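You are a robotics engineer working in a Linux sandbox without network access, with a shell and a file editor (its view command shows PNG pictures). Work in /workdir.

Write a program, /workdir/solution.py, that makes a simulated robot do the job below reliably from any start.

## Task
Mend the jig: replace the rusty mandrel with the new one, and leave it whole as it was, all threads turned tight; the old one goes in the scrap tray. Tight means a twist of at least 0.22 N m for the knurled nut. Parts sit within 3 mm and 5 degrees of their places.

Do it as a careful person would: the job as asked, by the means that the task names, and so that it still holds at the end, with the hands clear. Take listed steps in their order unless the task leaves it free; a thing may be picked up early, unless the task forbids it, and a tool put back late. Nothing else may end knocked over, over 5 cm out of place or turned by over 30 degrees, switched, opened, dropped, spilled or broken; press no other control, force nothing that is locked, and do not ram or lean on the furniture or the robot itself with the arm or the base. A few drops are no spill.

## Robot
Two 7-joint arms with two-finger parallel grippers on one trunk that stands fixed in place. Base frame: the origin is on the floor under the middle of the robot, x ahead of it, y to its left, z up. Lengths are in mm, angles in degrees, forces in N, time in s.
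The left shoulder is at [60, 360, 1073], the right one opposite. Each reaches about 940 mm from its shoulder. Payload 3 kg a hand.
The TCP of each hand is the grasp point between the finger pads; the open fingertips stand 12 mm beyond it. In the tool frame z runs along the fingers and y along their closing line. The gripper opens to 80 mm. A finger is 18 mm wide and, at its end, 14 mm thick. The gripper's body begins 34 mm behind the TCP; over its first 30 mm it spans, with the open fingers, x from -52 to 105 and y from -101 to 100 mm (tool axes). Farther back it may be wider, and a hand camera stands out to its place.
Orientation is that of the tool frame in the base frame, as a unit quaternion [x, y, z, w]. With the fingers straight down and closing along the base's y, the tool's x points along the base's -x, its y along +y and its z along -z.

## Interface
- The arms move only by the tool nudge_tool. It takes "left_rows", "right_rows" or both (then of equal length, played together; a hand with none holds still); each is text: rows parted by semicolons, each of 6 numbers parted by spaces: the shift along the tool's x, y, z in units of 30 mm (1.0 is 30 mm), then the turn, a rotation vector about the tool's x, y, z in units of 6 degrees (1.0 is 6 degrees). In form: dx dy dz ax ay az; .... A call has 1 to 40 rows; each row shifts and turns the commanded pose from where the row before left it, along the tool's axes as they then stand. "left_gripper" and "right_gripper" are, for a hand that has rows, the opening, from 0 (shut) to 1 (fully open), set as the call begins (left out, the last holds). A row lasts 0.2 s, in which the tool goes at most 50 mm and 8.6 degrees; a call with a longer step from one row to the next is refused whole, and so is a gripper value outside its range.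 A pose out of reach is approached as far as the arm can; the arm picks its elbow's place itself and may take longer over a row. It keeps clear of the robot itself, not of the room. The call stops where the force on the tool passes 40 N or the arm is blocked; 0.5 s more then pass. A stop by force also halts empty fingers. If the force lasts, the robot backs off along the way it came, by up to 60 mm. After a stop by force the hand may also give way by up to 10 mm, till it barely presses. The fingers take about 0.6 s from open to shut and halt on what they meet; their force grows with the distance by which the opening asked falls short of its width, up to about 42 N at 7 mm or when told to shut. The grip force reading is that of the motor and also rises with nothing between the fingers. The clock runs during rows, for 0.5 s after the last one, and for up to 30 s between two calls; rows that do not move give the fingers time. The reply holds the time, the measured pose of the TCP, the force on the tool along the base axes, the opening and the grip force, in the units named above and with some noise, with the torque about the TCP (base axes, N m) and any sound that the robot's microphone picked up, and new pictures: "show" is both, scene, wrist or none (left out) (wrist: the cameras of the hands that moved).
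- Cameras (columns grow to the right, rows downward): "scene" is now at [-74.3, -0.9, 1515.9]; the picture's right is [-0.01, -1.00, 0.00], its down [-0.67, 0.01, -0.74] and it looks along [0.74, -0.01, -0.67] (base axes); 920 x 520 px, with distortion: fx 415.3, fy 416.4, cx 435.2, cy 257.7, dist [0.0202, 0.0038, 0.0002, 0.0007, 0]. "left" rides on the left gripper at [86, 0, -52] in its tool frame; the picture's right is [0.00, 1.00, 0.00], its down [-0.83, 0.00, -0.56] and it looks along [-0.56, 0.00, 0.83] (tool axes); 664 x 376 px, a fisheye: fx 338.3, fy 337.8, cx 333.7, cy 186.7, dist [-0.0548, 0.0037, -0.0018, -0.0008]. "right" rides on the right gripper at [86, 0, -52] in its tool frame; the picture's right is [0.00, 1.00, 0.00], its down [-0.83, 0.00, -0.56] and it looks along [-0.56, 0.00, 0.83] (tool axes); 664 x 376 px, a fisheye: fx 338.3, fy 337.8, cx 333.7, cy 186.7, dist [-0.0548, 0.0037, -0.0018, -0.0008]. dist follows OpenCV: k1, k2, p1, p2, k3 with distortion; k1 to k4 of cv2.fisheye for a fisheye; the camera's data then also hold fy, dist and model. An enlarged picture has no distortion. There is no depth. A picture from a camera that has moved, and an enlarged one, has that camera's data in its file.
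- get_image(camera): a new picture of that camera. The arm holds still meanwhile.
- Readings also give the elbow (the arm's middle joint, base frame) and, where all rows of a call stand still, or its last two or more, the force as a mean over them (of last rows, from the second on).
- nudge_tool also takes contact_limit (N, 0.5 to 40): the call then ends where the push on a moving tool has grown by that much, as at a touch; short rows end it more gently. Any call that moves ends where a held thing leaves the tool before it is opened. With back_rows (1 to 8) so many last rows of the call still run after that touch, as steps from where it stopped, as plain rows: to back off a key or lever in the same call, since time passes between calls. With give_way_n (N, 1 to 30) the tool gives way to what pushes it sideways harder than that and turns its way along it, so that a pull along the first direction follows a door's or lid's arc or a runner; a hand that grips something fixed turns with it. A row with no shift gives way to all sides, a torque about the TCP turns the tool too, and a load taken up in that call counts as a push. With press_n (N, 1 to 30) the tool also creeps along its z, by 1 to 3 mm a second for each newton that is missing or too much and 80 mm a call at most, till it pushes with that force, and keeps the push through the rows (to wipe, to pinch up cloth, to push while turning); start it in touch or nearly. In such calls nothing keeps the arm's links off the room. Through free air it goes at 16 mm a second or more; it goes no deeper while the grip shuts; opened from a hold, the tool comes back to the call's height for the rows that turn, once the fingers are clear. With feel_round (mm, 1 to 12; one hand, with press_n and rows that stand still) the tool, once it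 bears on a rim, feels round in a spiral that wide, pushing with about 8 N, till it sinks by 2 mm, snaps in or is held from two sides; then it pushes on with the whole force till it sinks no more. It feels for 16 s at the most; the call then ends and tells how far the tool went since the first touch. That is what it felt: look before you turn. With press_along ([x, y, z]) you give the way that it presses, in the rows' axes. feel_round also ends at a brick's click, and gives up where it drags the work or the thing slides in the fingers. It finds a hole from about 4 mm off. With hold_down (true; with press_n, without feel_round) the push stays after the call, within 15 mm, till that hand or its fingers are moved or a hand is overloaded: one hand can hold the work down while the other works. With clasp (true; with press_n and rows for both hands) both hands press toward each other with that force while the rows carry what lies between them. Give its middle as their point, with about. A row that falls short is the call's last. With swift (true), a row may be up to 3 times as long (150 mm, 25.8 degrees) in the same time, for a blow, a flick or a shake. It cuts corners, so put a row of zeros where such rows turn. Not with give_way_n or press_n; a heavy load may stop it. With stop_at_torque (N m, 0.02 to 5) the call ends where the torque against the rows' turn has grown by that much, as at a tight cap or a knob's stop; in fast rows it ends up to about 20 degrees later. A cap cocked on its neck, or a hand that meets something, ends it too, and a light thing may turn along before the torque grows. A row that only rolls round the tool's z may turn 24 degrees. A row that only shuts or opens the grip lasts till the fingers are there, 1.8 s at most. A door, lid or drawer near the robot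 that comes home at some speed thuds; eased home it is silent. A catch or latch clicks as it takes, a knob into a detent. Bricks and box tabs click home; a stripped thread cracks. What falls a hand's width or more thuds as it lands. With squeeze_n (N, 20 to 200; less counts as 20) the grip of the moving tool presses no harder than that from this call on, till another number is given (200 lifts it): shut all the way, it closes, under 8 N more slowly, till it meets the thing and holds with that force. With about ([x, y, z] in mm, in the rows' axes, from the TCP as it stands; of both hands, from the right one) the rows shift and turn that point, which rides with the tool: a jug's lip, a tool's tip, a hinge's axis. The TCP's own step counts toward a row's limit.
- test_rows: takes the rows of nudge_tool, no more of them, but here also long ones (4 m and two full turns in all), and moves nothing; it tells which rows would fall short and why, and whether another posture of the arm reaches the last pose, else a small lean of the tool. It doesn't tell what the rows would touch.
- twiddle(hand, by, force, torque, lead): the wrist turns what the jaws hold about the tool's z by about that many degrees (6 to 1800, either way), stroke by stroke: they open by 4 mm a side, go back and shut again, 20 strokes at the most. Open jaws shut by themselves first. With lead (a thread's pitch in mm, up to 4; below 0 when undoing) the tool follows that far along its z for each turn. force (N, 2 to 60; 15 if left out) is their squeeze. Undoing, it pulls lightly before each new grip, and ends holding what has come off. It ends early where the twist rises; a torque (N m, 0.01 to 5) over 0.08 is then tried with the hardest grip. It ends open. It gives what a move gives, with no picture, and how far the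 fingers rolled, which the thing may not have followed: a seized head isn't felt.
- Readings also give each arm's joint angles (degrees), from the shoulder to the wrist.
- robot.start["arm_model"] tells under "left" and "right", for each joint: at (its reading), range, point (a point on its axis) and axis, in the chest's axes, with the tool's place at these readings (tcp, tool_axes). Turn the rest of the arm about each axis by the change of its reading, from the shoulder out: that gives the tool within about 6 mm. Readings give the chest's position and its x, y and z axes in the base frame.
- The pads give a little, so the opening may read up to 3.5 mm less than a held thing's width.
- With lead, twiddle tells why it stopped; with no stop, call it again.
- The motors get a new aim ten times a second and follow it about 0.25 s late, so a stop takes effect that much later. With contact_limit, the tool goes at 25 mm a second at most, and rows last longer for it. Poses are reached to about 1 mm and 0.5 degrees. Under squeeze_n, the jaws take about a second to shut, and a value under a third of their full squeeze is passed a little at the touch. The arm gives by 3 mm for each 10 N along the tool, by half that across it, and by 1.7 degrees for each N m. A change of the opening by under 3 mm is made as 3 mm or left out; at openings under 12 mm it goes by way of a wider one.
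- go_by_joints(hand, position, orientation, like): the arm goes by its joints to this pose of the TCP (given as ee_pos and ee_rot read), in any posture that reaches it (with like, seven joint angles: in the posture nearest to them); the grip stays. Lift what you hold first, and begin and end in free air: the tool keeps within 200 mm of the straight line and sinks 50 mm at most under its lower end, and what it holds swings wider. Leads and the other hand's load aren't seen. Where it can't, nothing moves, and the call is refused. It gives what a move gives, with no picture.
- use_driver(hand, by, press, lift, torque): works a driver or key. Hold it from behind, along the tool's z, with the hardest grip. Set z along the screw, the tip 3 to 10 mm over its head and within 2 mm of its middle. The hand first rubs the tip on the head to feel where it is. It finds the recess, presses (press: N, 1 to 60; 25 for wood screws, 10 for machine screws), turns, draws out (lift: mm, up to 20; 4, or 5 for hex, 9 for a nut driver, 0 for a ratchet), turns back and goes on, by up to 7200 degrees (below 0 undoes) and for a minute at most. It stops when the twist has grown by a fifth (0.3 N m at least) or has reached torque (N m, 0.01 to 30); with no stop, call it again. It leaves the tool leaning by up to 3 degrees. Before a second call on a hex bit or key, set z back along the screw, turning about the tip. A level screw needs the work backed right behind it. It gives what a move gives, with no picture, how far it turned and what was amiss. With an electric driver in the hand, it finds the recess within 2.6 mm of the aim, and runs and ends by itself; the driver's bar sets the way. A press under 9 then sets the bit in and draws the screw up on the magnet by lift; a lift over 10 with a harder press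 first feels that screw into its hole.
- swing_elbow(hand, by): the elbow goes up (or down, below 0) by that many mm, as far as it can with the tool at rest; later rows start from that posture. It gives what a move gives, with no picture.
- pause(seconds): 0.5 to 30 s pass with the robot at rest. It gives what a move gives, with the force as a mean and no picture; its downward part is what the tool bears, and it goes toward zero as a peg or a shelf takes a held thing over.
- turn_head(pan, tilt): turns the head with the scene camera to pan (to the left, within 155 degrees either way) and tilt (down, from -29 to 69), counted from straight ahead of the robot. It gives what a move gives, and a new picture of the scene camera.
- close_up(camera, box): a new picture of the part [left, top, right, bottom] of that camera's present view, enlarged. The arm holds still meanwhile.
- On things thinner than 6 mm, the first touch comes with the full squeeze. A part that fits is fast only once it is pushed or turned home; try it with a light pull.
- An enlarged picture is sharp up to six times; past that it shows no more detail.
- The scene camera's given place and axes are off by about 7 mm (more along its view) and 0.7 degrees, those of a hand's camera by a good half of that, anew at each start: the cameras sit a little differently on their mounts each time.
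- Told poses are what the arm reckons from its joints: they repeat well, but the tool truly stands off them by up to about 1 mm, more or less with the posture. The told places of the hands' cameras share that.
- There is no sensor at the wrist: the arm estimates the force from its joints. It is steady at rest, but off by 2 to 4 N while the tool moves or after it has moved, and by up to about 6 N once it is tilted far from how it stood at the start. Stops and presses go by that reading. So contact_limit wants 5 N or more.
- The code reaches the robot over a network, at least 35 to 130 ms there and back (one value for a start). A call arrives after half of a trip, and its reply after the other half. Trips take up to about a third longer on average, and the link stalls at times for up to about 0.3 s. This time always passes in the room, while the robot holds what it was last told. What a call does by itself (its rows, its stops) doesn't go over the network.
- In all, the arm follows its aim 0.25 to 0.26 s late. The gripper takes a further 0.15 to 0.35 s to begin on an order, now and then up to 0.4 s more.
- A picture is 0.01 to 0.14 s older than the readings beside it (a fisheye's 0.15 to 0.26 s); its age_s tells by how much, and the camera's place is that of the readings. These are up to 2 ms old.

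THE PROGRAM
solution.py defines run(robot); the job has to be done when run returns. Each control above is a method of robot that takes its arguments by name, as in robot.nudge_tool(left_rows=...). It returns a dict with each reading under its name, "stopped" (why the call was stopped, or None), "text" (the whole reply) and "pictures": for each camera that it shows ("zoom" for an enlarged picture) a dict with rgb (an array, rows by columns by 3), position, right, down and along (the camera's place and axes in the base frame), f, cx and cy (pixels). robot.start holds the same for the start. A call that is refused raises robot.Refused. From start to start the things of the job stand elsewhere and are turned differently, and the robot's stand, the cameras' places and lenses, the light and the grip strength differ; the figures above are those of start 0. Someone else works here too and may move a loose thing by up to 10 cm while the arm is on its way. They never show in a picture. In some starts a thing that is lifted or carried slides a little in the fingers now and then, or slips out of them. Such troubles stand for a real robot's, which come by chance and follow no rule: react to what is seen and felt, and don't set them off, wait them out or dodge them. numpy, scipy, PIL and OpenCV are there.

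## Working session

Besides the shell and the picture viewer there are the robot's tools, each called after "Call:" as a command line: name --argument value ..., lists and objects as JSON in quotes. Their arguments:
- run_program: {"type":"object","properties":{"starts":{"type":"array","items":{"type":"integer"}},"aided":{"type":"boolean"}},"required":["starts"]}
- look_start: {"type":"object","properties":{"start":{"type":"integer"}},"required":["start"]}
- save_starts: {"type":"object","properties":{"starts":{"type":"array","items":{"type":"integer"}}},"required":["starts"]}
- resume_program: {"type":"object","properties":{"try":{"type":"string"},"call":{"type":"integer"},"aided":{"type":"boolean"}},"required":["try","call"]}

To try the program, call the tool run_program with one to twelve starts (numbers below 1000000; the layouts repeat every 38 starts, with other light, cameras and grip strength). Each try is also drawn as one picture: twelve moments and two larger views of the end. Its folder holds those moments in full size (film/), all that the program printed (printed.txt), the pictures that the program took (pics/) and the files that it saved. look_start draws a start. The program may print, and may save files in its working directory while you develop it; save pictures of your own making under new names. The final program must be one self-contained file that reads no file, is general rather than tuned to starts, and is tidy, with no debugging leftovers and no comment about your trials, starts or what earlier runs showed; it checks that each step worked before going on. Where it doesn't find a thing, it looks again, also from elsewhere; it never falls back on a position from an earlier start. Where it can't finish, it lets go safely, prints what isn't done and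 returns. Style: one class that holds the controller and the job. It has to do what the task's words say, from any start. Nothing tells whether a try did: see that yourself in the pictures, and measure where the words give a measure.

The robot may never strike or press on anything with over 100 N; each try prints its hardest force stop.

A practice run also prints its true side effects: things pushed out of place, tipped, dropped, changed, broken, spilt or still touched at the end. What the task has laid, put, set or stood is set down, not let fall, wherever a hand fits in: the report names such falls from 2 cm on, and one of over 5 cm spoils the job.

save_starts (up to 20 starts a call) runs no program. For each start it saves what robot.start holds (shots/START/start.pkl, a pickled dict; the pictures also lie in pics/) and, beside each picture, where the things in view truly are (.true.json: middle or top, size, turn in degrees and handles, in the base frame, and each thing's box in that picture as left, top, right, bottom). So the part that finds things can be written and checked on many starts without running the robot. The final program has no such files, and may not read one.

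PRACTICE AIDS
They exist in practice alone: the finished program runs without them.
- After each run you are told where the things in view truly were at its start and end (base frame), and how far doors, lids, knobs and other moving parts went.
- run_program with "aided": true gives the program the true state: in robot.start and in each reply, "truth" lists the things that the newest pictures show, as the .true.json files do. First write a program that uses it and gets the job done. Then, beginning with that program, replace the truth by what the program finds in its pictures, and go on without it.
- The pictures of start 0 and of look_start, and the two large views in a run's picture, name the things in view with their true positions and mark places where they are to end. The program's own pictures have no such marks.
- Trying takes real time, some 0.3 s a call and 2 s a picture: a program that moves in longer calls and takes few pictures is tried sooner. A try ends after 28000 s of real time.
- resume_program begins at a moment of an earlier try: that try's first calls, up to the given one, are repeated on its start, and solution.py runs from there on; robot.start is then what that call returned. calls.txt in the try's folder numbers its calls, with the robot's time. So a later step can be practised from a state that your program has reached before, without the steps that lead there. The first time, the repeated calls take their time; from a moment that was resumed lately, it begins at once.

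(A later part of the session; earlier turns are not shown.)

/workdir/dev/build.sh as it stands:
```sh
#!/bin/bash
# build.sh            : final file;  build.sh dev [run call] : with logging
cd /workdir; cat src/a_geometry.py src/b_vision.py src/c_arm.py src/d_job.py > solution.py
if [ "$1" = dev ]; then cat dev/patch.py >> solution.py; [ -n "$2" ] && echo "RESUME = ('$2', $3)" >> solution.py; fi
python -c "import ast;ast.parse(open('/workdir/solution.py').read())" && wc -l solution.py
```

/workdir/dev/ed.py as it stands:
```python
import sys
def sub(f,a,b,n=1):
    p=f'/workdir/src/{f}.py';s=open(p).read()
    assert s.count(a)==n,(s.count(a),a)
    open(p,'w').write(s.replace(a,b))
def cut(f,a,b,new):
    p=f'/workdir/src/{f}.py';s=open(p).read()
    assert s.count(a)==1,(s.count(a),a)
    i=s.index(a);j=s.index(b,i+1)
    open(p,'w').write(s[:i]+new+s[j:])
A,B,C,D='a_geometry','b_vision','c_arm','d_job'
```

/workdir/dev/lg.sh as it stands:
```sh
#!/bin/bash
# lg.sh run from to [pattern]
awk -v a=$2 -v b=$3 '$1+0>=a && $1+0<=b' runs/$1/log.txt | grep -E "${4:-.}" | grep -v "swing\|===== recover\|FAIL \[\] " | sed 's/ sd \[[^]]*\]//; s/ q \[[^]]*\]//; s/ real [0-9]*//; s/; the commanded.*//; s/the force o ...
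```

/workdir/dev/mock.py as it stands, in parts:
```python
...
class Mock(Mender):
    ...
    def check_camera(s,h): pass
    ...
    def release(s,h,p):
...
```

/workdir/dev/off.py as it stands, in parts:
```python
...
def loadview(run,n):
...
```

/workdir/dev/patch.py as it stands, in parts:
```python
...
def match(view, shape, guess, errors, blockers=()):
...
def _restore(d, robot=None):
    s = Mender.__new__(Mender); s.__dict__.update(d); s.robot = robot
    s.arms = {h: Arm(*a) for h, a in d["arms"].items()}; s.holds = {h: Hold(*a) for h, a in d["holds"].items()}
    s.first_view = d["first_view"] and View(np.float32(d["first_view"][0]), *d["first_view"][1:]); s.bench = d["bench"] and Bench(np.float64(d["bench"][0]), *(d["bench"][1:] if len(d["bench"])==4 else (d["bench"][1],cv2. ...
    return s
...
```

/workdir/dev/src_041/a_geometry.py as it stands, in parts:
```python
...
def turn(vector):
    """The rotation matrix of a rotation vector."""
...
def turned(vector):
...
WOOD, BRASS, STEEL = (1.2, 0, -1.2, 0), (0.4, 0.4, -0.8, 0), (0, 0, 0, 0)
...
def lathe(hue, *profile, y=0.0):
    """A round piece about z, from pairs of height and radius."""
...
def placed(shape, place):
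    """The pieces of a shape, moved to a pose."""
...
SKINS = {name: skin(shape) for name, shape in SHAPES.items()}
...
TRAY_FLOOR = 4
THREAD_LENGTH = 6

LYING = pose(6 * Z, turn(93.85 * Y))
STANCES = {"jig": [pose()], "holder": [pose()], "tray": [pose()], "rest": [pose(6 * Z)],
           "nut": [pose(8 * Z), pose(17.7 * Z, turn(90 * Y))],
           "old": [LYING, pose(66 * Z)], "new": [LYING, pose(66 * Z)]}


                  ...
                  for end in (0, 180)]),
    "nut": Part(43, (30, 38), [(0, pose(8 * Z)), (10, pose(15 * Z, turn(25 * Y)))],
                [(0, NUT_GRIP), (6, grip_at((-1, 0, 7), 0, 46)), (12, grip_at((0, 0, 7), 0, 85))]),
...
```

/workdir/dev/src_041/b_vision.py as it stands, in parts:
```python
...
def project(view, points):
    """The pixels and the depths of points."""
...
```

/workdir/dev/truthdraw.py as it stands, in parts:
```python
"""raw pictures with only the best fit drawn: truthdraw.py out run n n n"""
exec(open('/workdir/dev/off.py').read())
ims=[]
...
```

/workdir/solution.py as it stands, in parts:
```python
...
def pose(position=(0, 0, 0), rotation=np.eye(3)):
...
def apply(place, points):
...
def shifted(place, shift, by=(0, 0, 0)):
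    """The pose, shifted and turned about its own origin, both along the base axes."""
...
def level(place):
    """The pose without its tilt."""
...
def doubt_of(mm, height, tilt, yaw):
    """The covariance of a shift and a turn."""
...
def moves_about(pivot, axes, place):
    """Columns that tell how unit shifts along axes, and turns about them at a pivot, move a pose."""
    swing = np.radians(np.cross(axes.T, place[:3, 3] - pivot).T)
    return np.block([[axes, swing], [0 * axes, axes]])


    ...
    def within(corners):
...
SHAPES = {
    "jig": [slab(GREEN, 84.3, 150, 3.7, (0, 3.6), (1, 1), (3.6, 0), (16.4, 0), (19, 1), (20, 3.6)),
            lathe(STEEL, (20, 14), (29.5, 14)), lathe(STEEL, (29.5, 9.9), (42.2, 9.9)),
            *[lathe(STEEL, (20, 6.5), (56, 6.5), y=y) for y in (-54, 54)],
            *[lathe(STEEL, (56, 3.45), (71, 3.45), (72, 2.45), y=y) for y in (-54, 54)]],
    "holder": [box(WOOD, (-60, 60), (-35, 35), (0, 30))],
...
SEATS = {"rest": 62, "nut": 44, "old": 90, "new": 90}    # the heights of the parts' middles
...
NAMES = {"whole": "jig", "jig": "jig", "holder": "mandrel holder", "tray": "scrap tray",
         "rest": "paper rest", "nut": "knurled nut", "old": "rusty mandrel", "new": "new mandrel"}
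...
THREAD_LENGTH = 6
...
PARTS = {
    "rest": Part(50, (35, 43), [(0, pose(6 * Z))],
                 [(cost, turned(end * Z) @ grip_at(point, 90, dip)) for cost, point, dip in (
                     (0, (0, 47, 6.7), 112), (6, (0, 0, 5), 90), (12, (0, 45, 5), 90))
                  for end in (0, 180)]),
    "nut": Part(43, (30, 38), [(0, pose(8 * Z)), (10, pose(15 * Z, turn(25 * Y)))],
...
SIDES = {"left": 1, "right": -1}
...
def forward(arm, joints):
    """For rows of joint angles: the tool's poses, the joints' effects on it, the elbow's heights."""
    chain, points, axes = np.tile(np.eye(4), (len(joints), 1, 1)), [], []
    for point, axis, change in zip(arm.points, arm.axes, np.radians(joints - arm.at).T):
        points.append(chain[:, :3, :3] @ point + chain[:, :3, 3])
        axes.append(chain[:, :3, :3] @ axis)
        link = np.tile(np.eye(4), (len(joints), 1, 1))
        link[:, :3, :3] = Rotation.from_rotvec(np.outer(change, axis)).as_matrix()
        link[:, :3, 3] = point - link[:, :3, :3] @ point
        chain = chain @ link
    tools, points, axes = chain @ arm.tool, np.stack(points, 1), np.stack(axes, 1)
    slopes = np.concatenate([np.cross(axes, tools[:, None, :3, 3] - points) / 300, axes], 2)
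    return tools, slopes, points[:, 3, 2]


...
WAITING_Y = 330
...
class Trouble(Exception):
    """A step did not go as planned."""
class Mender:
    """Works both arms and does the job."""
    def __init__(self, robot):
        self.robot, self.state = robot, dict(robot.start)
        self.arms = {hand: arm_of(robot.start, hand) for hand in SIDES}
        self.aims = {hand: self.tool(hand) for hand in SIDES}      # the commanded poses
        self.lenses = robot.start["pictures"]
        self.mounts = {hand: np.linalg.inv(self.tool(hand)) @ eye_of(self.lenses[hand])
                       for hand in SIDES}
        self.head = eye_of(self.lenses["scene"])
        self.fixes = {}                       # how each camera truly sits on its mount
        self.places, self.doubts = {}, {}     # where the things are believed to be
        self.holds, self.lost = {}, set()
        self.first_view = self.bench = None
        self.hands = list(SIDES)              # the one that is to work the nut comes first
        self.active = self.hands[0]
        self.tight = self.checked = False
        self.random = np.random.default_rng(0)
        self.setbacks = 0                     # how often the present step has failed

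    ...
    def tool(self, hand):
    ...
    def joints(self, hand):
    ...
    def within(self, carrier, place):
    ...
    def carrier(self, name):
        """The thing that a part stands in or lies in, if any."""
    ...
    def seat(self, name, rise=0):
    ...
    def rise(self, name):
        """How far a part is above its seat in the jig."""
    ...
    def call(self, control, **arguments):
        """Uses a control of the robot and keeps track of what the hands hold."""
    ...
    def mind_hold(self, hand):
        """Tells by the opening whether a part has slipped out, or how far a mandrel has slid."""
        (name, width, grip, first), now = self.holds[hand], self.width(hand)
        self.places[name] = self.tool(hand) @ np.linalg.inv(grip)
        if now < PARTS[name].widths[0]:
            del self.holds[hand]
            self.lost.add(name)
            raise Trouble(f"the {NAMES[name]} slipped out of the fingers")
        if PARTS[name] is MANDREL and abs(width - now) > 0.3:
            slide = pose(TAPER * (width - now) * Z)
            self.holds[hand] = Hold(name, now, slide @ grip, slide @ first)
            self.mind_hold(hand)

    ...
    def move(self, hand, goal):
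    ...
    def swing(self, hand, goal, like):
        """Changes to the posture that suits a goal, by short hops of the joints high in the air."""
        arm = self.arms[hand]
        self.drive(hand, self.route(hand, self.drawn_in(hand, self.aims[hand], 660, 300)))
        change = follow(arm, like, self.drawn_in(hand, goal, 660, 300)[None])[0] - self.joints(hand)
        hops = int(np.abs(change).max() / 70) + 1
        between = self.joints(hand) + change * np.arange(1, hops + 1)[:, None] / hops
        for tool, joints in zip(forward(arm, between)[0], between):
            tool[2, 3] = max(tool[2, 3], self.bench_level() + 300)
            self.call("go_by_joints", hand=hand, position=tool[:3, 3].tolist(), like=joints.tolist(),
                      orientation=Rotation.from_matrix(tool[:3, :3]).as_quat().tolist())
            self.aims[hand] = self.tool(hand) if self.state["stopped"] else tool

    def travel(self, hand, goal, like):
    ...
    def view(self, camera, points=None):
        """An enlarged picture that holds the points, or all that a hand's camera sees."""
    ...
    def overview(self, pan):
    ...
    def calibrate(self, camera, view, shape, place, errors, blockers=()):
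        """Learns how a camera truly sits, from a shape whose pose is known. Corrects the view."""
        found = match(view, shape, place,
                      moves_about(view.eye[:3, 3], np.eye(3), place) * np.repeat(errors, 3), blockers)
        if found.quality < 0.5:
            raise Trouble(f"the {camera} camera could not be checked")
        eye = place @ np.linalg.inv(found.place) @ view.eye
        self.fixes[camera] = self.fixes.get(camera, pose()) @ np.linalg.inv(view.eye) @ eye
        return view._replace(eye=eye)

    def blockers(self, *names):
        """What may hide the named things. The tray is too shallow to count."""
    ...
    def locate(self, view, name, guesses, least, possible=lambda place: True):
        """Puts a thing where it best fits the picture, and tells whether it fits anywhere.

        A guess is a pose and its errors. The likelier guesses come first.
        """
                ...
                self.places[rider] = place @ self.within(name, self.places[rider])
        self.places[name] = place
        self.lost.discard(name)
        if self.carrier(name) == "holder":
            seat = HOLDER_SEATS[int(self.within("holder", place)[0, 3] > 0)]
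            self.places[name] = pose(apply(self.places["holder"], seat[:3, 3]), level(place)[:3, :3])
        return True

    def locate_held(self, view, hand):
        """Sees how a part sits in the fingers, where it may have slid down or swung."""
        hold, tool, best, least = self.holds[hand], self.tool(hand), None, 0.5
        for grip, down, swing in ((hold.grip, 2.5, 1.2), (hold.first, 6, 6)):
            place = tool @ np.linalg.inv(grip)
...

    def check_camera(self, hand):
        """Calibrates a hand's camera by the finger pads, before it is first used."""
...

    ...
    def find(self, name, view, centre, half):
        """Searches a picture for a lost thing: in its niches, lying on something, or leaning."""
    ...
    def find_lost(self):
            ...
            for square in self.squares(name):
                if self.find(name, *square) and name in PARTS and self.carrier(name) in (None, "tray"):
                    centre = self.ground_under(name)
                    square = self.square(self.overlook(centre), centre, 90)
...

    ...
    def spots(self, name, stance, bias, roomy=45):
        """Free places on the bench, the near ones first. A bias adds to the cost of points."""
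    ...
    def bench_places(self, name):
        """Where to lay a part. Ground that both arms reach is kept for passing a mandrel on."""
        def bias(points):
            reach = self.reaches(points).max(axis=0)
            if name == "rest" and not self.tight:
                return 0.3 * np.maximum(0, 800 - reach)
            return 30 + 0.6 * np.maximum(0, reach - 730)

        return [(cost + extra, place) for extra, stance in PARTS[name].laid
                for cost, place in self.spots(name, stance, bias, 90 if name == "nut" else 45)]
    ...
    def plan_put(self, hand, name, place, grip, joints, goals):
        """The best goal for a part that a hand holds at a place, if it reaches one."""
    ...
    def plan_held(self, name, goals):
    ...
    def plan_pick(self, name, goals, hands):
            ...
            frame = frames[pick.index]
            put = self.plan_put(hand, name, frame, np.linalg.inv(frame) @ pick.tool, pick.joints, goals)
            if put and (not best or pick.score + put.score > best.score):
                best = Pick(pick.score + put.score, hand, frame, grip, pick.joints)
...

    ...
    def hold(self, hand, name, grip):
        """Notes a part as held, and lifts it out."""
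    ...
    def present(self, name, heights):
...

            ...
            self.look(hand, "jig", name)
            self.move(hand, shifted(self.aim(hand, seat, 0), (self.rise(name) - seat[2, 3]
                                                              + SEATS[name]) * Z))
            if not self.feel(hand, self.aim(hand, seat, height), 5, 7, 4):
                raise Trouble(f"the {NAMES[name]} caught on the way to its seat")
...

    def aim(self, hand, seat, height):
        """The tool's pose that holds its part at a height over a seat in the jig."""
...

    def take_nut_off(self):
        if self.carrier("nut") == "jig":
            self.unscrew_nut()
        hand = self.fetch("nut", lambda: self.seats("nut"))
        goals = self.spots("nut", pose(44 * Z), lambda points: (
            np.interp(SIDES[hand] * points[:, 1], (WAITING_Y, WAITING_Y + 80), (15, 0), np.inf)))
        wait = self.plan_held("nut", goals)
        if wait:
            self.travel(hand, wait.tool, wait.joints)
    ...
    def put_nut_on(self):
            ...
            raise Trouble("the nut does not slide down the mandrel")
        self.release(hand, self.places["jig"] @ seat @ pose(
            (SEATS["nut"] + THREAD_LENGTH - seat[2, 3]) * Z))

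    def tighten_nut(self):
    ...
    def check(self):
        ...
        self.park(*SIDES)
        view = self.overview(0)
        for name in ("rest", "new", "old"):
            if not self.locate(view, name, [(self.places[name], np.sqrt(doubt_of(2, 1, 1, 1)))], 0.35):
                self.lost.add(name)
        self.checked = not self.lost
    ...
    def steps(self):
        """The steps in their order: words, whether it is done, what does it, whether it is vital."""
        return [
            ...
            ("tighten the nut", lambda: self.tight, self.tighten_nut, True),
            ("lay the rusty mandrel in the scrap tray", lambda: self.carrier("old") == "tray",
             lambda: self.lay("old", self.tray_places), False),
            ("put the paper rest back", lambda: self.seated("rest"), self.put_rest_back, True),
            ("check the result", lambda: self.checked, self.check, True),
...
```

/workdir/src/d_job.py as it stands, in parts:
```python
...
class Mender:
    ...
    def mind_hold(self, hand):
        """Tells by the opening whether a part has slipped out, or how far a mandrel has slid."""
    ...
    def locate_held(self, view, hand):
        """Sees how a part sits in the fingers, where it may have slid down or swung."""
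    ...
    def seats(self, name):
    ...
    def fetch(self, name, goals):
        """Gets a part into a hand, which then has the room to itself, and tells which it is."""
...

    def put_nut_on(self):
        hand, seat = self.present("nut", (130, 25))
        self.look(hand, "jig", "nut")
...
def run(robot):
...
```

```bash
cd /workdir && python - <<'E'
exec(open('dev/ed.py').read())
sub(A,'''"""Columns that tell how unit shifts along axes, and turns about them at a pivot, move a pose."""''',
'''"""How unit shifts along axes, and turns about them at a pivot, move a pose: a column each."""''')
sub(C,'''"""For rows of joint angles: the tool's poses, the joints' effects on it, the elbow's heights."""''',
'''"""For rows of joint angles: the tool's poses, the Jacobians and the elbow's heights."""''')
sub(D,'''            self.call("go_by_joints", hand=hand, position=tool[:3, 3].tolist(), like=joints.tolist(),
                      orientation=Rotation.from_matrix(tool[:3, :3]).as_quat().tolist())
''','''            self.call("go_by_joints", hand=hand, position=tool[:3, 3].tolist(),
                      orientation=Rotation.from_matrix(tool[:3, :3]).as_quat().tolist(),
                      like=joints.tolist())
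''')
sub(D,'''        found = match(view, shape, place,
                      moves_about(view.eye[:3, 3], np.eye(3), place) * np.repeat(errors, 3), blockers)
''','''        moves = moves_about(view.eye[:3, 3], np.eye(3), place)
        found = match(view, shape, place, moves * np.repeat(errors, 3), blockers)
''')
sub(D,'''            self.places[name] = pose(apply(self.places["holder"], seat[:3, 3]), level(place)[:3, :3])
''','''            middle = apply(self.places["holder"], seat[:3, 3])
            self.places[name] = pose(middle, level(place)[:3, :3])
''')
cut(D,'''        hold, tool, best, least = self.holds[hand], self.tool(hand), None, 0.5
''','''    def check_camera(self, hand):''','''        hold, tool, least = self.holds[hand], self.tool(hand), 0.5
        for grip, down, swing in ((hold.grip, 2.5, 1.2), (hold.first, 6, 6)):
            place = tool @ np.linalg.inv(grip)
            axes = np.column_stack([np.cross(tool[:3, 1], place[:3, 2]), tool[:3, 1], place[:3, 2]])
            moves = moves_about(apply(tool, 3 * Z), axes, place)
            found = match(view, SHAPES[hold.name], place, moves * (1.2, 0.5, down, 0.5, swing, 0.5),
                          self.blockers(hold.name))
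            if found.quality > least:
                self.places[hold.name], least = found.place, found.quality + 0.15
                self.holds[hand] = hold._replace(grip=self.within(hold.name, tool))
            if least >= 1:
                break

''')
sub(D,'''                if self.find(name, *square) and name in PARTS and self.carrier(name) in (None, "tray"):
''','''                found = self.find(name, *square)
                if found and name in PARTS and self.carrier(name) in (None, "tray"):
''')
sub(D,'''            put = self.plan_put(hand, name, frame, np.linalg.inv(frame) @ pick.tool, pick.joints, goals)
''','''            taken = np.linalg.inv(frame) @ pick.tool
            put = self.plan_put(hand, name, frame, taken, pick.joints, goals)
''')
sub(D,'''        view = self.overview(0)
        for name in ("rest", "new", "old"):
            if not self.locate(view, name, [(self.places[name], np.sqrt(doubt_of(2, 1, 1, 1)))], 0.35):
''','''        view, errors = self.overview(0), np.sqrt(doubt_of(2, 1, 1, 1))
        for name in ("rest", "new", "old"):
            if not self.locate(view, name, [(self.places[name], errors)], 0.35):
''')
sub(D,'''"""The steps in their order: words, whether it is done, what does it, whether it is vital."""''',
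'''"""The steps in order: words, whether it is done, what does it, whether the rest need it."""''')
# fallen
sub(D,'''        self.holds, self.lost = {}, set()
''','''        self.holds = {}
        self.lost, self.fallen = set(), set()
''')
sub(D,'''            self.lost.add(name)
            raise Trouble(f"the {NAMES[name]} slipped out of the fingers")
''','''            self.lost.add(name)
            self.fallen.add(name)
            raise Trouble(f"the {NAMES[name]} slipped out of the fingers")
''')
sub(D,'''        self.places[name] = place
        fitted =''','''        self.places[name] = place
        self.fallen.discard(name)
        fitted =''')
sub(D,'''            ("lay the rusty mandrel in the scrap tray", lambda: self.carrier("old") == "tray",
''','''            ("lay the rusty mandrel in the scrap tray",
             lambda: self.carrier("old") == "tray" and "old" not in self.fallen,
''')
sub(D,'''            self.move(hand, shifted(self.aim(hand, seat, 0), (self.rise(name) - seat[2, 3]
                                                              + SEATS[name]) * Z))
''','''            above = self.within("jig", self.places[name])[2, 3] - seat[2, 3]
            self.move(hand, shifted(self.aim(hand, seat, 0), above * Z))
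''')
sub(D,'''        self.release(hand, self.places["jig"] @ seat @ pose(
            (SEATS["nut"] + THREAD_LENGTH - seat[2, 3]) * Z))
''','''        self.release(hand, self.seat("nut", THREAD_LENGTH) @ pose(rotation=seat[:3, :3]))
''')
sub(D,'''        goals = self.spots("nut", pose(44 * Z), lambda points: (
            np.interp(SIDES[hand] * points[:, 1], (WAITING_Y, WAITING_Y + 80), (15, 0), np.inf)))
        wait = self.plan_held("nut", goals)
''','''
        def bias(points):
            outward = SIDES[hand] * points[:, 1] - WAITING_Y
            return np.interp(outward, (0, 80), (15, 0), np.inf)

        wait = self.plan_held("nut", self.spots("nut", pose(SEATS["nut"] * Z), bias))
''')
sub(D,'''    def take_nut_off(self):
''','''    def take_nut_off(self):
        """Takes the nut off, and has the hand wait with it low over a free spot of the bench."""
''')
s=open('dev/patch.py').read()
s=s.replace("s = Mender.__new__(Mender); s.__dict__.update(d)","s = Mender.__new__(Mender); s.fallen = set(); s.__dict__.update(d)")
open('dev/patch.py','w').write(s)
s=open('dev/off.py').read()
s=s.replace("s = Mender.__new__(Mender); s.__dict__.update(d)","s = Mender.__new__(Mender); s.fallen = set(); s.__dict__.update(d)")
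open('dev/off.py','w').write(s)
E
awk 'length>100{print FILENAME":"FNR": "$0}' src/*.py; OMP_NUM_THREADS=1 python dev/mock.py 3 22; dev/build.sh dev; echo 'DROPS = [("rest",1,.5,9,19),("nut",1,.5,11,22),("old",1,.4,3,16),("new",1,.6,3,16),("old",2,.5,8,22),("rest",2,.3,3,18)]; _MAXTR = 16' >> solution.py
```

```text
3 407s cpu 12s sw 4 slack 11 looks 32: 
22 397s cpu 12s sw 2 slack 15 looks 32: 
1891 solution.py
```

Call:
run_program --starts '[73,74,75,76,77,78,79,80]' --aided true

```text
start 73: the program ran to its end; ended at 796 s after 362 calls; force stops 1, the hardest at 53 N; side effects: none; picture: runs/047_start73/film.png
truly, at the start (base frame, mm): new mandrel middle [693.0, -296.0, 798.0], turned -124.0 degrees; paper rest middle [785.0, -80.0, 782.0], turned -90.0 degrees; knurled nut middle [785.0, -80.0, 764.0], turned -90.0 degrees; rusty mandrel middle [785.0, -80.0, 810.0], turned -90.0 degrees; scrap tray top [747.0, 154.0, 724.0], turned -74.0 degrees; scrap tray middle [747.0, 154.0, 735.0], turned -74.0 degrees; mandrel holder middle [718.0, -313.0, 735.0], turned -124.0 degrees
truly, at the end (base frame, mm): new mandrel middle [785.0, -80.0, 810.0], turned -112.0 degrees; paper rest middle [785.0, -81.0, 782.0], turned 90.0 degrees; knurled nut middle [785.0, -80.0, 764.0], turned 9.0 degrees; rusty mandrel middle [749.0, 154.0, 730.0], turned -77.0 degrees; scrap tray top [747.0, 155.0, 724.0], turned -74.0 degrees; mandrel holder middle [716.0, -316.0, 735.0], turned -126.0 degrees; top plate middle [680.0, 530.0, 732.0], turned -90.0 degrees; catch tray middle [795.0, 485.0, 731.0], turned -90.0 degrees; scrap tray middle [747.0, 155.0, 735.0], turned -74.0 degrees; thumb nut middle [655.0, 637.0, 728.0], turned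 -90.0 degrees; hand wheel middle [787.0, 610.0, 747.0], turned 112.0 degrees; thumb nut middle [713.0, 637.0, 728.0], turned -90.0 degrees; steel roller middle [850.0, 602.0, 743.0], turned 5.0 degrees; thumb nut middle [655.0, 695.0, 728.0], turned -90.0 degrees; thumb nut middle [713.0, 695.0, 728.0], turned -90.0 degrees; roller rest middle [845.0, 610.0, 732.0], turned -90.0 degrees
62 s: the paper rest slipped out of the fingers
474 s: the rusty mandrel slipped out of the fingers
574 s: the paper rest slipped out of the fingers
592 s: the paper rest is not where it was expected
726 s: the paper rest needs another grip
The jig is mended, and the rusty mandrel lies in the scrap tray.

start 74: the program ran to its end; ended at 683 s after 370 calls; force stops 3, the hardest at 40 N; side effects: none; picture: runs/047_start74/film.png
truly, at the start (base frame, mm): new mandrel middle [750.0, -284.0, 798.0], turned -101.0 degrees; paper rest middle [785.0, -80.0, 782.0], turned -90.0 degrees; knurled nut middle [785.0, -80.0, 764.0], turned -90.0 degrees; rusty mandrel middle [785.0, -80.0, 810.0], turned -90.0 degrees; scrap tray top [800.0, 170.0, 724.0], turned -73.0 degrees; mandrel holder middle [779.0, -290.0, 735.0], turned -101.0 degrees; scrap tray middle [800.0, 170.0, 735.0], turned -73.0 degrees
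truly, at the end (base frame, mm): new mandrel middle [785.0, -80.0, 810.0], turned -74.0 degrees; paper rest middle [785.0, -80.0, 782.0], turned -90.0 degrees; knurled nut middle [785.0, -80.0, 764.0], turned 53.0 degrees; rusty mandrel middle [800.0, 171.0, 730.0], turned 106.0 degrees; scrap tray top [800.0, 172.0, 724.0], turned -74.0 degrees; top plate middle [680.0, 530.0, 732.0], turned -90.0 degrees; mandrel holder middle [779.0, -290.0, 735.0], turned -101.0 degrees; catch tray middle [795.0, 485.0, 731.0], turned -90.0 degrees; thumb nut middle [655.0, 637.0, 728.0], turned -90.0 degrees; hand wheel middle [787.0, 610.0, 747.0], turned 112.0 degrees; thumb nut middle [713.0, 637.0, 728.0], turned -90.0 degrees; scrap tray middle [800.0, 172.0, 735.0], turned -74.0 degrees; steel roller middle [850.0, 602.0, 743.0], turned 5.0 degrees; thumb nut middle [655.0, 695.0, 728.0], turned -90.0 degrees; thumb nut middle [713.0, 695.0, 728.0], turned -90.0 degrees; roller rest middle [845.0, 610.0, 732.0], turned -90.0 degrees
60 s: the paper rest slipped out of the fingers
368 s: the new mandrel slipped out of the fingers
The jig is mended, and the rusty mandrel lies in the scrap tray.

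start 75: the program ran to its end; ended at 864 s after 371 calls; force stops 1, the hardest at 46 N; side effects: none; picture: runs/047_start75/film.png
truly, at the start (base frame, mm): new mandrel middle [702.0, -299.0, 798.0], turned -101.0 degrees; paper rest middle [735.0, -80.0, 782.0], turned -90.0 degrees; knurled nut middle [735.0, -80.0, 764.0], turned -90.0 degrees; rusty mandrel middle [735.0, -80.0, 810.0], turned -90.0 degrees; scrap tray top [731.0, 101.0, 724.0], turned -102.0 degrees; mandrel holder middle [731.0, -305.0, 735.0], turned -101.0 degrees; scrap tray middle [731.0, 101.0, 735.0], turned -102.0 degrees
truly, at the end (base frame, mm): new mandrel middle [735.0, -80.0, 810.0], turned -103.0 degrees; paper rest middle [735.0, -80.0, 782.0], turned -90.0 degrees; knurled nut middle [735.0, -80.0, 764.0], turned 36.0 degrees; rusty mandrel middle [731.0, 96.0, 730.0], turned -104.0 degrees; scrap tray top [730.0, 94.0, 724.0], turned -103.0 degrees; mandrel holder middle [731.0, -305.0, 735.0], turned -101.0 degrees; top plate middle [630.0, 530.0, 732.0], turned -90.0 degrees; catch tray middle [745.0, 485.0, 731.0], turned -90.0 degrees; hand wheel middle [737.0, 610.0, 747.0], turned 112.0 degrees; thumb nut middle [605.0, 637.0, 728.0], turned -90.0 degrees; thumb nut middle [663.0, 637.0, 728.0], turned -90.0 degrees; steel roller middle [800.0, 602.0, 743.0], turned 5.0 degrees; roller rest middle [795.0, 610.0, 732.0], turned -90.0 degrees; scrap tray middle [730.0, 94.0, 735.0], turned -103.0 degrees; thumb nut middle [605.0, 695.0, 728.0], turned -90.0 degrees; brass roller middle [857.0, 610.0, 745.0], turned 0.0 degrees
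168 s: the knurled nut slipped out of the fingers
281 s: the new mandrel slipped out of the fingers
290 s: the new mandrel is not where it was expected
377 s: the knurled nut slipped out of the fingers
588 s: the paper rest slipped out of the fingers
605 s: the paper rest is not where it was expected
The jig is mended, and the rusty mandrel lies in the scrap tray.

start 76: the program ran to its end; ended at 573 s after 308 calls; force stops 1, the hardest at 40 N; side effects: none; picture: runs/047_start76/film.png
truly, at the start (base frame, mm): new mandrel middle [802.0, -197.0, 798.0], turned -68.0 degrees; paper rest middle [785.0, -30.0, 782.0], turned -90.0 degrees; knurled nut middle [785.0, -30.0, 764.0], turned -90.0 degrees; rusty mandrel middle [785.0, -30.0, 810.0], turned -90.0 degrees; scrap tray top [795.0, 173.0, 724.0], turned -55.0 degrees; scrap tray middle [795.0, 173.0, 735.0], turned -55.0 degrees; mandrel holder middle [830.0, -185.0, 735.0], turned -68.0 degrees
truly, at the end (base frame, mm): new mandrel middle [785.0, -31.0, 810.0], turned -18.0 degrees; paper rest middle [785.0, -30.0, 782.0], turned -91.0 degrees; knurled nut middle [785.0, -30.0, 764.0], turned -124.0 degrees; rusty mandrel middle [797.0, 174.0, 730.0], turned 119.0 degrees; scrap tray top [796.0, 171.0, 724.0], turned -55.0 degrees; top plate middle [680.0, 580.0, 732.0], turned -90.0 degrees; catch tray middle [795.0, 535.0, 731.0], turned -90.0 degrees; scrap tray middle [796.0, 171.0, 735.0], turned -55.0 degrees; mandrel holder middle [830.0, -185.0, 735.0], turned -68.0 degrees; thumb nut middle [655.0, 687.0, 728.0], turned -90.0 degrees; hand wheel middle [787.0, 660.0, 747.0], turned 112.0 degrees; thumb nut middle [713.0, 687.0, 728.0], turned -90.0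 degrees
450 s: the rusty mandrel slipped out of the fingers
The jig is mended, and the rusty mandrel lies in the scrap tray.

start 77: the program ran to its end; ended at 759 s after 337 calls; force stops 0; side effects: none; picture: runs/047_start77/film.png
truly, at the start (base frame, mm): new mandrel middle [659.0, -221.0, 798.0], turned -112.0 degrees; paper rest middle [735.0, -30.0, 782.0], turned -90.0 degrees; knurled nut middle [735.0, -30.0, 764.0], turned -90.0 degrees; rusty mandrel middle [735.0, -30.0, 810.0], turned -90.0 degrees; scrap tray top [748.0, 158.0, 724.0], turned -74.0 degrees; mandrel holder middle [686.0, -232.0, 735.0], turned -112.0 degrees; scrap tray middle [748.0, 158.0, 735.0], turned -74.0 degrees
truly, at the end (base frame, mm): new mandrel middle [735.0, -30.0, 810.0], turned -72.0 degrees; paper rest middle [735.0, -30.0, 782.0], turned -90.0 degrees; knurled nut middle [735.0, -30.0, 764.0], turned -33.0 degrees; rusty mandrel middle [751.0, 161.0, 730.0], turned 101.0 degrees; scrap tray top [749.0, 160.0, 724.0], turned -74.0 degrees; mandrel holder middle [686.0, -232.0, 735.0], turned -112.0 degrees; catch tray middle [745.0, 535.0, 731.0], turned -90.0 degrees; top plate middle [630.0, 580.0, 732.0], turned -90.0 degrees; scrap tray middle [749.0, 160.0, 735.0], turned -74.0 degrees; hand wheel middle [737.0, 660.0, 747.0], turned 112.0 degrees; thumb nut middle [605.0, 687.0, 728.0], turned -90.0 degrees; thumb nut middle [663.0, 687.0, 728.0], turned -90.0 degrees; steel roller middle [800.0, 652.0, 743.0], turned 5.0 degrees; roller rest middle [795.0, 660.0, 732.0], turned -90.0 degrees
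54 s: the paper rest slipped out of the fingers
274 s: the new mandrel slipped out of the fingers
514 s: the rusty mandrel slipped out of the fingers
577 s: no hand can take the rusty mandrel
The jig is mended, and the rusty mandrel lies in the scrap tray.

start 78: the program ran to its end; ended at 3147 s after 988 calls; force stops 1, the hardest at 40 N; side effects: none; picture: runs/047_start78/film.png
truly, at the start (base frame, mm): new mandrel middle [655.0, -162.0, 798.0], turned -95.0 degrees; paper rest middle [735.0, -30.0, 782.0], turned -90.0 degrees; knurled nut middle [735.0, -30.0, 764.0], turned -90.0 degrees; rusty mandrel middle [735.0, -30.0, 810.0], turned -90.0 degrees; scrap tray top [767.0, 250.0, 724.0], turned -88.0 degrees; mandrel holder middle [685.0, -165.0, 735.0], turned -95.0 degrees; scrap tray middle [767.0, 250.0, 735.0], turned -88.0 degrees
truly, at the end (base frame, mm): new mandrel middle [735.0, -30.0, 810.0], turned 172.0 degrees; paper rest middle [788.0, -322.0, 726.0], turned -90.0 degrees; knurled nut middle [736.0, -30.0, 774.0], turned -167.0 degrees; rusty mandrel middle [769.0, 249.0, 730.0], turned -88.0 degrees; scrap tray top [768.0, 250.0, 724.0], turned -88.0 degrees; scrap tray middle [768.0, 250.0, 735.0], turned -88.0 degrees; catch tray middle [745.0, 535.0, 731.0], turned -90.0 degrees; top plate middle [630.0, 580.0, 732.0], turned -90.0 degrees; mandrel holder middle [685.0, -165.0, 735.0], turned -95.0 degrees; hand wheel middle [737.0, 660.0, 747.0], turned 112.0 degrees; thumb nut middle [605.0, 687.0, 728.0], turned -90.0 degrees; thumb nut middle [663.0, 687.0, 728.0], turned -90.0 degrees; steel roller middle [800.0, 652.0, 743.0], turned 5.0 degrees; roller rest middle [795.0, 660.0,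 732.0], turned -90.0 degrees
175 s: the knurled nut slipped out of the fingers
277 s: the new mandrel slipped out of the fingers
657 s: the nut does not come tight
934 s: the nut does not come tight
1212 s: the nut does not come tight
1489 s: the nut does not come tight
1767 s: the nut does not come tight
2046 s: the nut does not come tight
2296 s: the nut does not come tight
2574 s: the nut does not come tight
2852 s: the nut does not come tight
3132 s: the nut does not come tight
Not done, and what depends on it: tighten the nut.

start 79: the program ran to its end; ended at 906 s after 403 calls; force stops 0; side effects: none; picture: runs/047_start79/film.png
truly, at the start (base frame, mm): new mandrel middle [693.0, -205.0, 798.0], turned -99.0 degrees; paper rest middle [735.0, -30.0, 782.0], turned -90.0 degrees; knurled nut middle [735.0, -30.0, 764.0], turned -90.0 degrees; rusty mandrel middle [735.0, -30.0, 810.0], turned -90.0 degrees; scrap tray top [723.0, 214.0, 724.0], turned -86.0 degrees; scrap tray middle [723.0, 214.0, 735.0], turned -86.0 degrees; mandrel holder middle [723.0, -210.0, 735.0], turned -99.0 degrees
truly, at the end (base frame, mm): new mandrel middle [735.0, -30.0, 810.0], turned -152.0 degrees; paper rest middle [735.0, -30.0, 782.0], turned -90.0 degrees; knurled nut middle [735.0, -30.0, 764.0], turned -89.0 degrees; rusty mandrel middle [728.0, 214.0, 730.0], turned -91.0 degrees; scrap tray top [723.0, 214.0, 724.0], turned -86.0 degrees; mandrel holder middle [723.0, -210.0, 735.0], turned -99.0 degrees; scrap tray middle [723.0, 214.0, 735.0], turned -86.0 degrees; catch tray middle [745.0, 535.0, 731.0], turned -90.0 degrees; top plate middle [630.0, 580.0, 732.0], turned -90.0 degrees; hand wheel middle [737.0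, 660.0, 747.0], turned 112.0 degrees; thumb nut middle [605.0, 687.0, 728.0], turned -90.0 degrees; thumb nut middle [663.0, 687.0, 728.0], turned -90.0 degrees; steel roller middle [800.0, 652.0, 743.0], turned 5.0 degrees; roller rest middle [795.0, 660.0, 732.0], turned -90.0 degrees
211 s: the rusty mandrel slipped out of the fingers
268 s: no hand can take the rusty mandrel
357 s: the new mandrel slipped out of the fingers
660 s: the paper rest slipped out of the fingers
677 s: the paper rest is not where it was expected
722 s: the paper rest is not where it was expected
The jig is mended, and the rusty mandrel lies in the scrap tray.

start 80: the program ran to its end; ended at 663 s after 345 calls; force stops 2, the hardest at 40 N; side effects: none; picture: runs/047_start80/film.png
truly, at the start (base frame, mm): new mandrel middle [820.0, -338.0, 798.0], turned -53.0 degrees; paper rest middle [735.0, -80.0, 782.0], turned -90.0 degrees; knurled nut middle [735.0, -80.0, 764.0], turned -90.0 degrees; rusty mandrel middle [735.0, -80.0, 810.0], turned -90.0 degrees; scrap tray top [823.0, 93.0, 724.0], turned -97.0 degrees; scrap tray middle [823.0, 93.0, 735.0], turned -97.0 degrees; catch tray middle [745.0, 485.0, 731.0], turned -90.0 degrees; mandrel holder middle [844.0, -319.0, 735.0], turned -53.0 degrees
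truly, at the end (base frame, mm): new mandrel middle [735.0, -80.0, 810.0], turned -6.0 degrees; paper rest middle [735.0, -80.0, 782.0], turned -90.0 degrees; knurled nut middle [735.0, -80.0, 764.0], turned 27.0 degrees; rusty mandrel middle [821.0, 94.0, 730.0], turned -91.0 degrees; scrap tray top [823.0, 93.0, 724.0], turned -97.0 degrees; top plate middle [630.0, 530.0, 732.0], turned -90.0 degrees; catch tray middle [745.0, 485.0, 731.0], turned -90.0 degrees; mandrel holder middle [845.0, -319.0, 735.0], turned -53.0 degrees; hand wheel middle [737.0, 610.0, 747.0], turned 112.0 degrees; thumb nut middle [605.0, 637.0, 728.0], turned -90.0 degrees; thumb nut middle [663.0, 637.0, 728.0], turned -90.0 degrees; steel roller middle [800.0, 602.0, 743.0], turned 5.0 degrees; roller rest middle [795.0, 610.0, 732.0], turned -90.0 degrees; thumb nut middle [605.0, 695.0, 728.0], turned -90.0 degrees; brass roller middle [857.0, 610.0, 745.0], turned 0.0 degrees; thumb nut middle [663.0, 695.0, 728.0], turned -90.0 degrees
53 s: the paper rest slipped out of the fingers
266 s: the rusty mandrel slipped out of the fingers
320 s: the rusty mandrel slipped out of the fingers
The jig is mended, and the rusty mandrel lies in the scrap tray.
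```

```bash
cd /workdir && dev/lg.sh 047_start78 70 215 '=====|TROUBLE|INJECT|plan_pick nut|locate nut OK|held nut|gauge' | cut -c1-200; grep -n "nut" dev/notes* 2>/dev/null | head
```

```text
 78 160.5 locate nut OK [0.99] [733.1 -32.5 768.5] tilt 0.7 yaw -8.1 moved [5.8 0.1] err [-1.9 -2.5 -1.5] true yaw 70.0 tilt 0
 78 160.5 gauge 5.5
 82 171.1 plan_held nut (19, 25
 84 171.1 INJECT nut 6
 86 175.0 TROUBLE the knurled nut slipped out of the fingers
 87 177.5 ===== find_lost
 89 178.6 locate nut OK [0.46, 0.46, 0.47, 0.47, 0.89, 0.51, 0.77, 0.77, 0.8, 0.8, 0.99, 0.84] [714.5 94.4 729.9] tilt 11.6 yaw 1.2 moved [169.8 11.3] err [-3.5 -1.6 1.9] true yaw -64.0 tilt 180
 93 194.5 locate nut OK [0.95, 1.0, 0.74, 0.74, 0.52, 0.52, 0.56, 1.0, 1.0, 0.95, 0.95, 0.84, 0.84, 0.88] [719.1 94.9 727.1] tilt 1.8 yaw 1.4 moved [5.4 11. ] err [1.1 -1.1 -0.9] true yaw -64.0 tilt 1
 93 194.5 ===== lay_old_aside
117 243.4 ===== fit_mandrel
134 274.0 INJECT new 2
136 277.1 TROUBLE the new mandrel slipped out of the fingers
139 282.6 ===== find_lost
141 283.7 ===== fit_mandrel
170 322.7 ===== put_nut_on
170 322.7 plan_pick nut (31, 'left', [1], 'z[-8 -68 -72] x[-4 -72 69]'
176 337.9 locate nut OK [0.96] [715.1 96.1 729.2] tilt 2.0 yaw -94.3 moved [4.6 1.8] err [-2.9 0.1 1.2] true yaw -64.0 tilt 180
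176 337.9 plan_pick nut (37, 'left', [1], 'z[22 -67 -71] x[27 -66 70]'
181 344.5 locate nut OK [1.0] [714.9 95.1 729.2] tilt 2.0 yaw -70.0 moved [1.1 0.1] err [-3.1 -0.9 1.2] true yaw -64.0 tilt 180
185 352.1 plan_held nut (15, 18
189 357.3 held nut [1.0] moved [4.6 1.8] err [-3.5 -1.3 0.6] true yaw -55.0 tilt 178
193 364.7 held nut [0.96] moved [0.8 1.3] err [-3.4 -0.7 1.1] true yaw -55.0 tilt 177
200 374.1 locate nut OK [0.98] [731.1 -30.2 774.7] tilt 0.2 yaw -60.1 moved [4.6 0.1] err [-3.9 -1.2 0.7] true yaw -55.0 tilt 180
200 374.1 ===== tighten_nut
208 388.2 locate nut OK [0.97] [732.7 -31.6 772. ] tilt 1.0 yaw -7.9 moved [1.5 0.7] err [-2.3 -2.6 -2. ] true yaw -55.0 tilt 180
213 393.6 locate nut OK [0.97] [732.5 -31.6 772.7] tilt 1.2 yaw -7.9 moved [0.7 0.2] err [-2.5 -2.6 -1.3] true yaw -55.0 tilt 180
```

```bash
cd /workdir && ls runs/047_start78/v0[789]* runs/047_start78/v1[789]*jpg runs/047_start78/v2[01]*jpg | grep jpg | tr '\n' ' '; python - <<'E'
exec(open('/workdir/dev/off.py').read())
ims=[]
def crop(run,n,name='nut'):
    raw,it=loadview(run,n);view=it[0][0];tr=loadview.info['truth'][name]
    u,d=project(view,np.array(tr['centre']));r=int(view.focal*30/d)
    raw=cv2.copyMakeBorder(raw,400,400,400,400,0);u=u.astype(int)+400
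    im=cv2.resize(raw[u[1]-r:u[1]+r,u[0]-r:u[0]+r,::-1],(330,330),interpolation=cv2.INTER_CUBIC)
    cv2.putText(im,f"{run[-2:]} {n} tilt {tr['tilt']} z{tr['centre'][2]}",(4,18),0,.55,(0,255,255),2);return im
a=[crop('047_start78',n) for n in (93,176,181,189,193,200,213,78)]
cv2.imwrite('/tmp/e.jpg',np.vstack([np.hstack(a[:4]),np.hstack(a[4:])]))
E
```

```text
runs/047_start78/v078.jpg runs/047_start78/v089.jpg runs/047_start78/v093.jpg runs/047_start78/v097.jpg runs/047_start78/v170.jpg runs/047_start78/v176.jpg runs/047_start78/v181.jpg runs/047_start78/v189.jpg runs/047_start78/v193.jpg runs/047_start78/v200.jpg runs/047_start78/v208.jpg runs/047_start78/v213.jpg 
```

View /tmp/e.jpg

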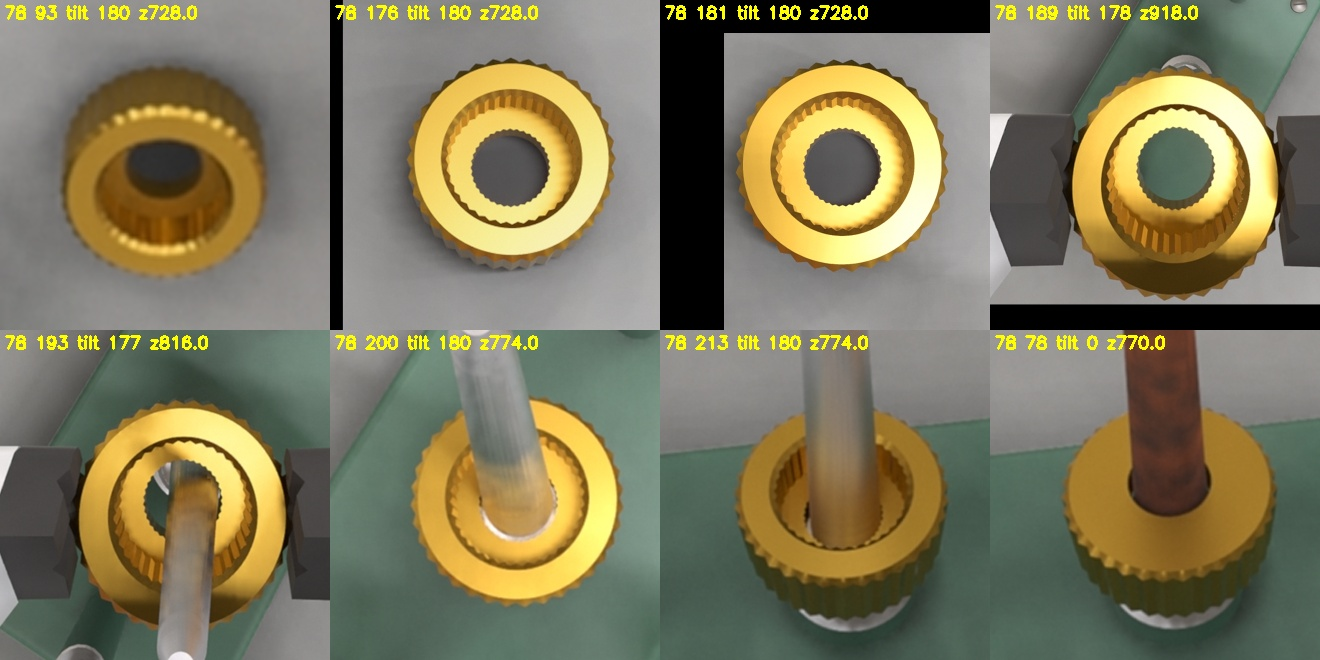

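```bash
cd /workdir && cat > /tmp/t5.py <<'E'
exec(open('/workdir/dev/off.py').read())
import glob,re
res=[]
for f in sorted(glob.glob('runs/04[0-7]_start*/log.txt')+glob.glob('runs/03[6-9]_start*/log.txt')):
    run=f.split('/')[1];prev=-99
    for l in open(f):
        m=re.match(r' *(\d+) .* held nut',l)
        if not m: continue
        n=int(m[1]);first=n-prev>12;prev=n
        if not first: continue
        try: raw,it=loadview(run,n)
        except Exception: continue
        nuts=[i for i in it if len(i[1])==1 and len(i[1][0].points)==60]
        if not nuts: continue
        view,shape,g,e,b,fit=max(nuts,key=lambda i:i[5][2]);place=fit[0]
        qs=[match(view,[lathe(STEEL,(8.2,r),(8.4,r))],place,np.sqrt(doubt_of(.3,.3,.3,.1)),b+placed(shape,place)).quality for r in (10.5,11,11.5)]
        tr=(loadview.info['truth'].get('nut') or {}).get('tilt')
        res.append((qs[1],run,n,np.round(np.array(qs)*100),tr))
res.sort(key=lambda r:-r[0]);print(len(res))
for r in res[:10]: print(*r[1:])
for n in (176,181,189,193,200):
    raw,it=loadview('047_start78',n);nuts=[i for i in it if len(i[1])==1 and len(i[1][0].points)==60]
    view,shape,g,e,b,fit=max(nuts,key=lambda i:i[5][2]);place=fit[0]
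    print(n,[round(float(match(view,[lathe(STEEL,(8.2,r),(8.4,r))],place,np.sqrt(doubt_of(.3,.3,.3,.1)),b+placed(shape,place)).quality),2) for r in (10,10.5,11,11.5,12,12.5)])
E
OMP_NUM_THREADS=1 python /tmp/t5.py
```

```text
29
047_start78 189 [ 92. 100. 100.] 178
040_start34 146 [66. 64. 67.] 0
040_start37 144 [54. 54. 53.] 0
037_start64 193 [0. 0. 0.] None
040_start14 149 [0. 0. 0.] 0
040_start27 166 [0. 0. 0.] 0
040_start28 185 [0. 0. 0.] 0
040_start29 145 [0. 0. 0.] 0
040_start30 158 [0. 0. 0.] 1
040_start31 146 [0. 0. 0.] 1
176 [0.95, 1.0, 0.99, 0.99, 1.0, 0.0]
181 [1.0, 1.0, 1.0, 0.98, 1.0, 0.0]
189 [1.0, 0.92, 1.0, 1.0, 1.0, 0.0]
193 [0.97, 0.65, 0.94, 0.94, 0.96, 0.0]
200 [0.58, 0.74, 0.81, 0.84, 0.97, 0.0]
```

```bash
cd /workdir && python - <<'E'
exec(open('dev/ed.py').read())
sub(A,'''THREAD_LENGTH = 6
''','''THREAD_LENGTH = 6
RECESS = [lathe(STEEL, (8.2, 11.3), (8.4, 11.3))]    # the rim that shows on an upturned nut
''')
sub(A,'''STANCES = {"jig": [pose()], "holder": [pose()], "tray": [pose()], "rest": [pose(6 * Z)],
           "nut": [pose(8 * Z), pose(17.7 * Z, turn(90 * Y))],
           "old": [LYING, pose(66 * Z)], "new": [LYING, pose(66 * Z)]}
''','''ON_EDGE = pose(17.7 * Z, turn(90 * Y))
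STANCES = {"jig": [pose()], "holder": [pose()], "tray": [pose()], "rest": [pose(6 * Z)],
           "nut": [pose(8 * Z), ON_EDGE], "old": [LYING, pose(66 * Z)], "new": [LYING, pose(66 * Z)]}
'''.replace('''"old": [LYING, pose(66 * Z)], "new"''','''
           "old": [LYING, pose(66 * Z)], "new"''').replace("ON_EDGE], \n","ON_EDGE],\n"))
sub(A,'''[(0, pose(8 * Z)), (10, pose(15 * Z, turn(25 * Y)))],''','''[(0, pose(8 * Z)), (10, pose(15 * Z, turn(25 * Y))), (50, ON_EDGE)],''')
sub(D,'''    def put_nut_on(self):
''','''    def check_nut_face(self, hand):
        """Sees whether the held nut is upside down, for only its underside has a wide recess."""
        view = self.view(hand, apply(self.places["nut"], SKINS["nut"]))
        self.locate_held(view, hand)
        errors = np.sqrt(doubt_of(0.3, 0.3, 0.3, 0.1))
        if match(view, RECESS, self.places["nut"], errors, self.blockers()).quality > 0.8:
            hold, flip = self.holds[hand], turned(180 * X)
            self.holds[hand] = hold._replace(grip=flip @ hold.grip, first=flip @ hold.first)
            self.mind_hold(hand)

    def put_nut_on(self):
        self.check_nut_face(self.fetch("nut", lambda: self.seats("nut")))
''')
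E
grep -n -A3 "^ON_EDGE" src/a_geometry.py; awk 'length>100{print FILENAME":"FNR": "$0}' src/*.py; dev/build.sh dev 047_start78 170
```

```text
264:ON_EDGE = pose(17.7 * Z, turn(90 * Y))
265-STANCES = {"jig": [pose()], "holder": [pose()], "tray": [pose()], "rest": [pose(6 * Z)],
266-           "nut": [pose(8 * Z), ON_EDGE],
267-           "old": [LYING, pose(66 * Z)], "new": [LYING, pose(66 * Z)]}
1905 solution.py
```

Call:
resume_program --try "047_start78" --call 170 --aided true

```text
start 78: the program ran to its end; ended at 384 s after 38 calls; force stops 0; side effects: rol nut is still touched; picture: runs/048_start78/film.png
truly, at the start (base frame, mm): new mandrel middle [655.0, -162.0, 798.0], turned -95.0 degrees; paper rest middle [735.0, -30.0, 782.0], turned -90.0 degrees; knurled nut middle [735.0, -30.0, 764.0], turned -90.0 degrees; rusty mandrel middle [735.0, -30.0, 810.0], turned -90.0 degrees; scrap tray top [767.0, 250.0, 724.0], turned -88.0 degrees; mandrel holder middle [685.0, -165.0, 735.0], turned -95.0 degrees; scrap tray middle [767.0, 250.0, 735.0], turned -88.0 degrees
truly, at the end (base frame, mm): new mandrel middle [735.0, -30.0, 810.0], turned -84.0 degrees; paper rest middle [788.0, -322.0, 726.0], turned -90.0 degrees; knurled nut middle [716.0, 96.0, 753.0], turned -64.0 degrees; rusty mandrel middle [769.0, 249.0, 730.0], turned -88.0 degrees; scrap tray top [768.0, 250.0, 724.0], turned -88.0 degrees; scrap tray middle [768.0, 250.0, 735.0], turned -88.0 degrees; mandrel holder middle [685.0, -165.0, 735.0], turned -95.0 degrees; leaflet middle [1020.0, -62.0, 853.0], turned -85.0 degrees; catch tray middle [745.0, 535.0, 731.0], turned -90.0 degrees
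353 s: there is no place to lay the knurled nut
358 s: there is no place to lay the knurled nut
362 s: there is no place to lay the knurled nut
366 s: there is no place to lay the knurled nut
371 s: there is no place to lay the knurled nut
375 s: there is no place to lay the knurled nut
379 s: there is no place to lay the knurled nut
dev stop
```

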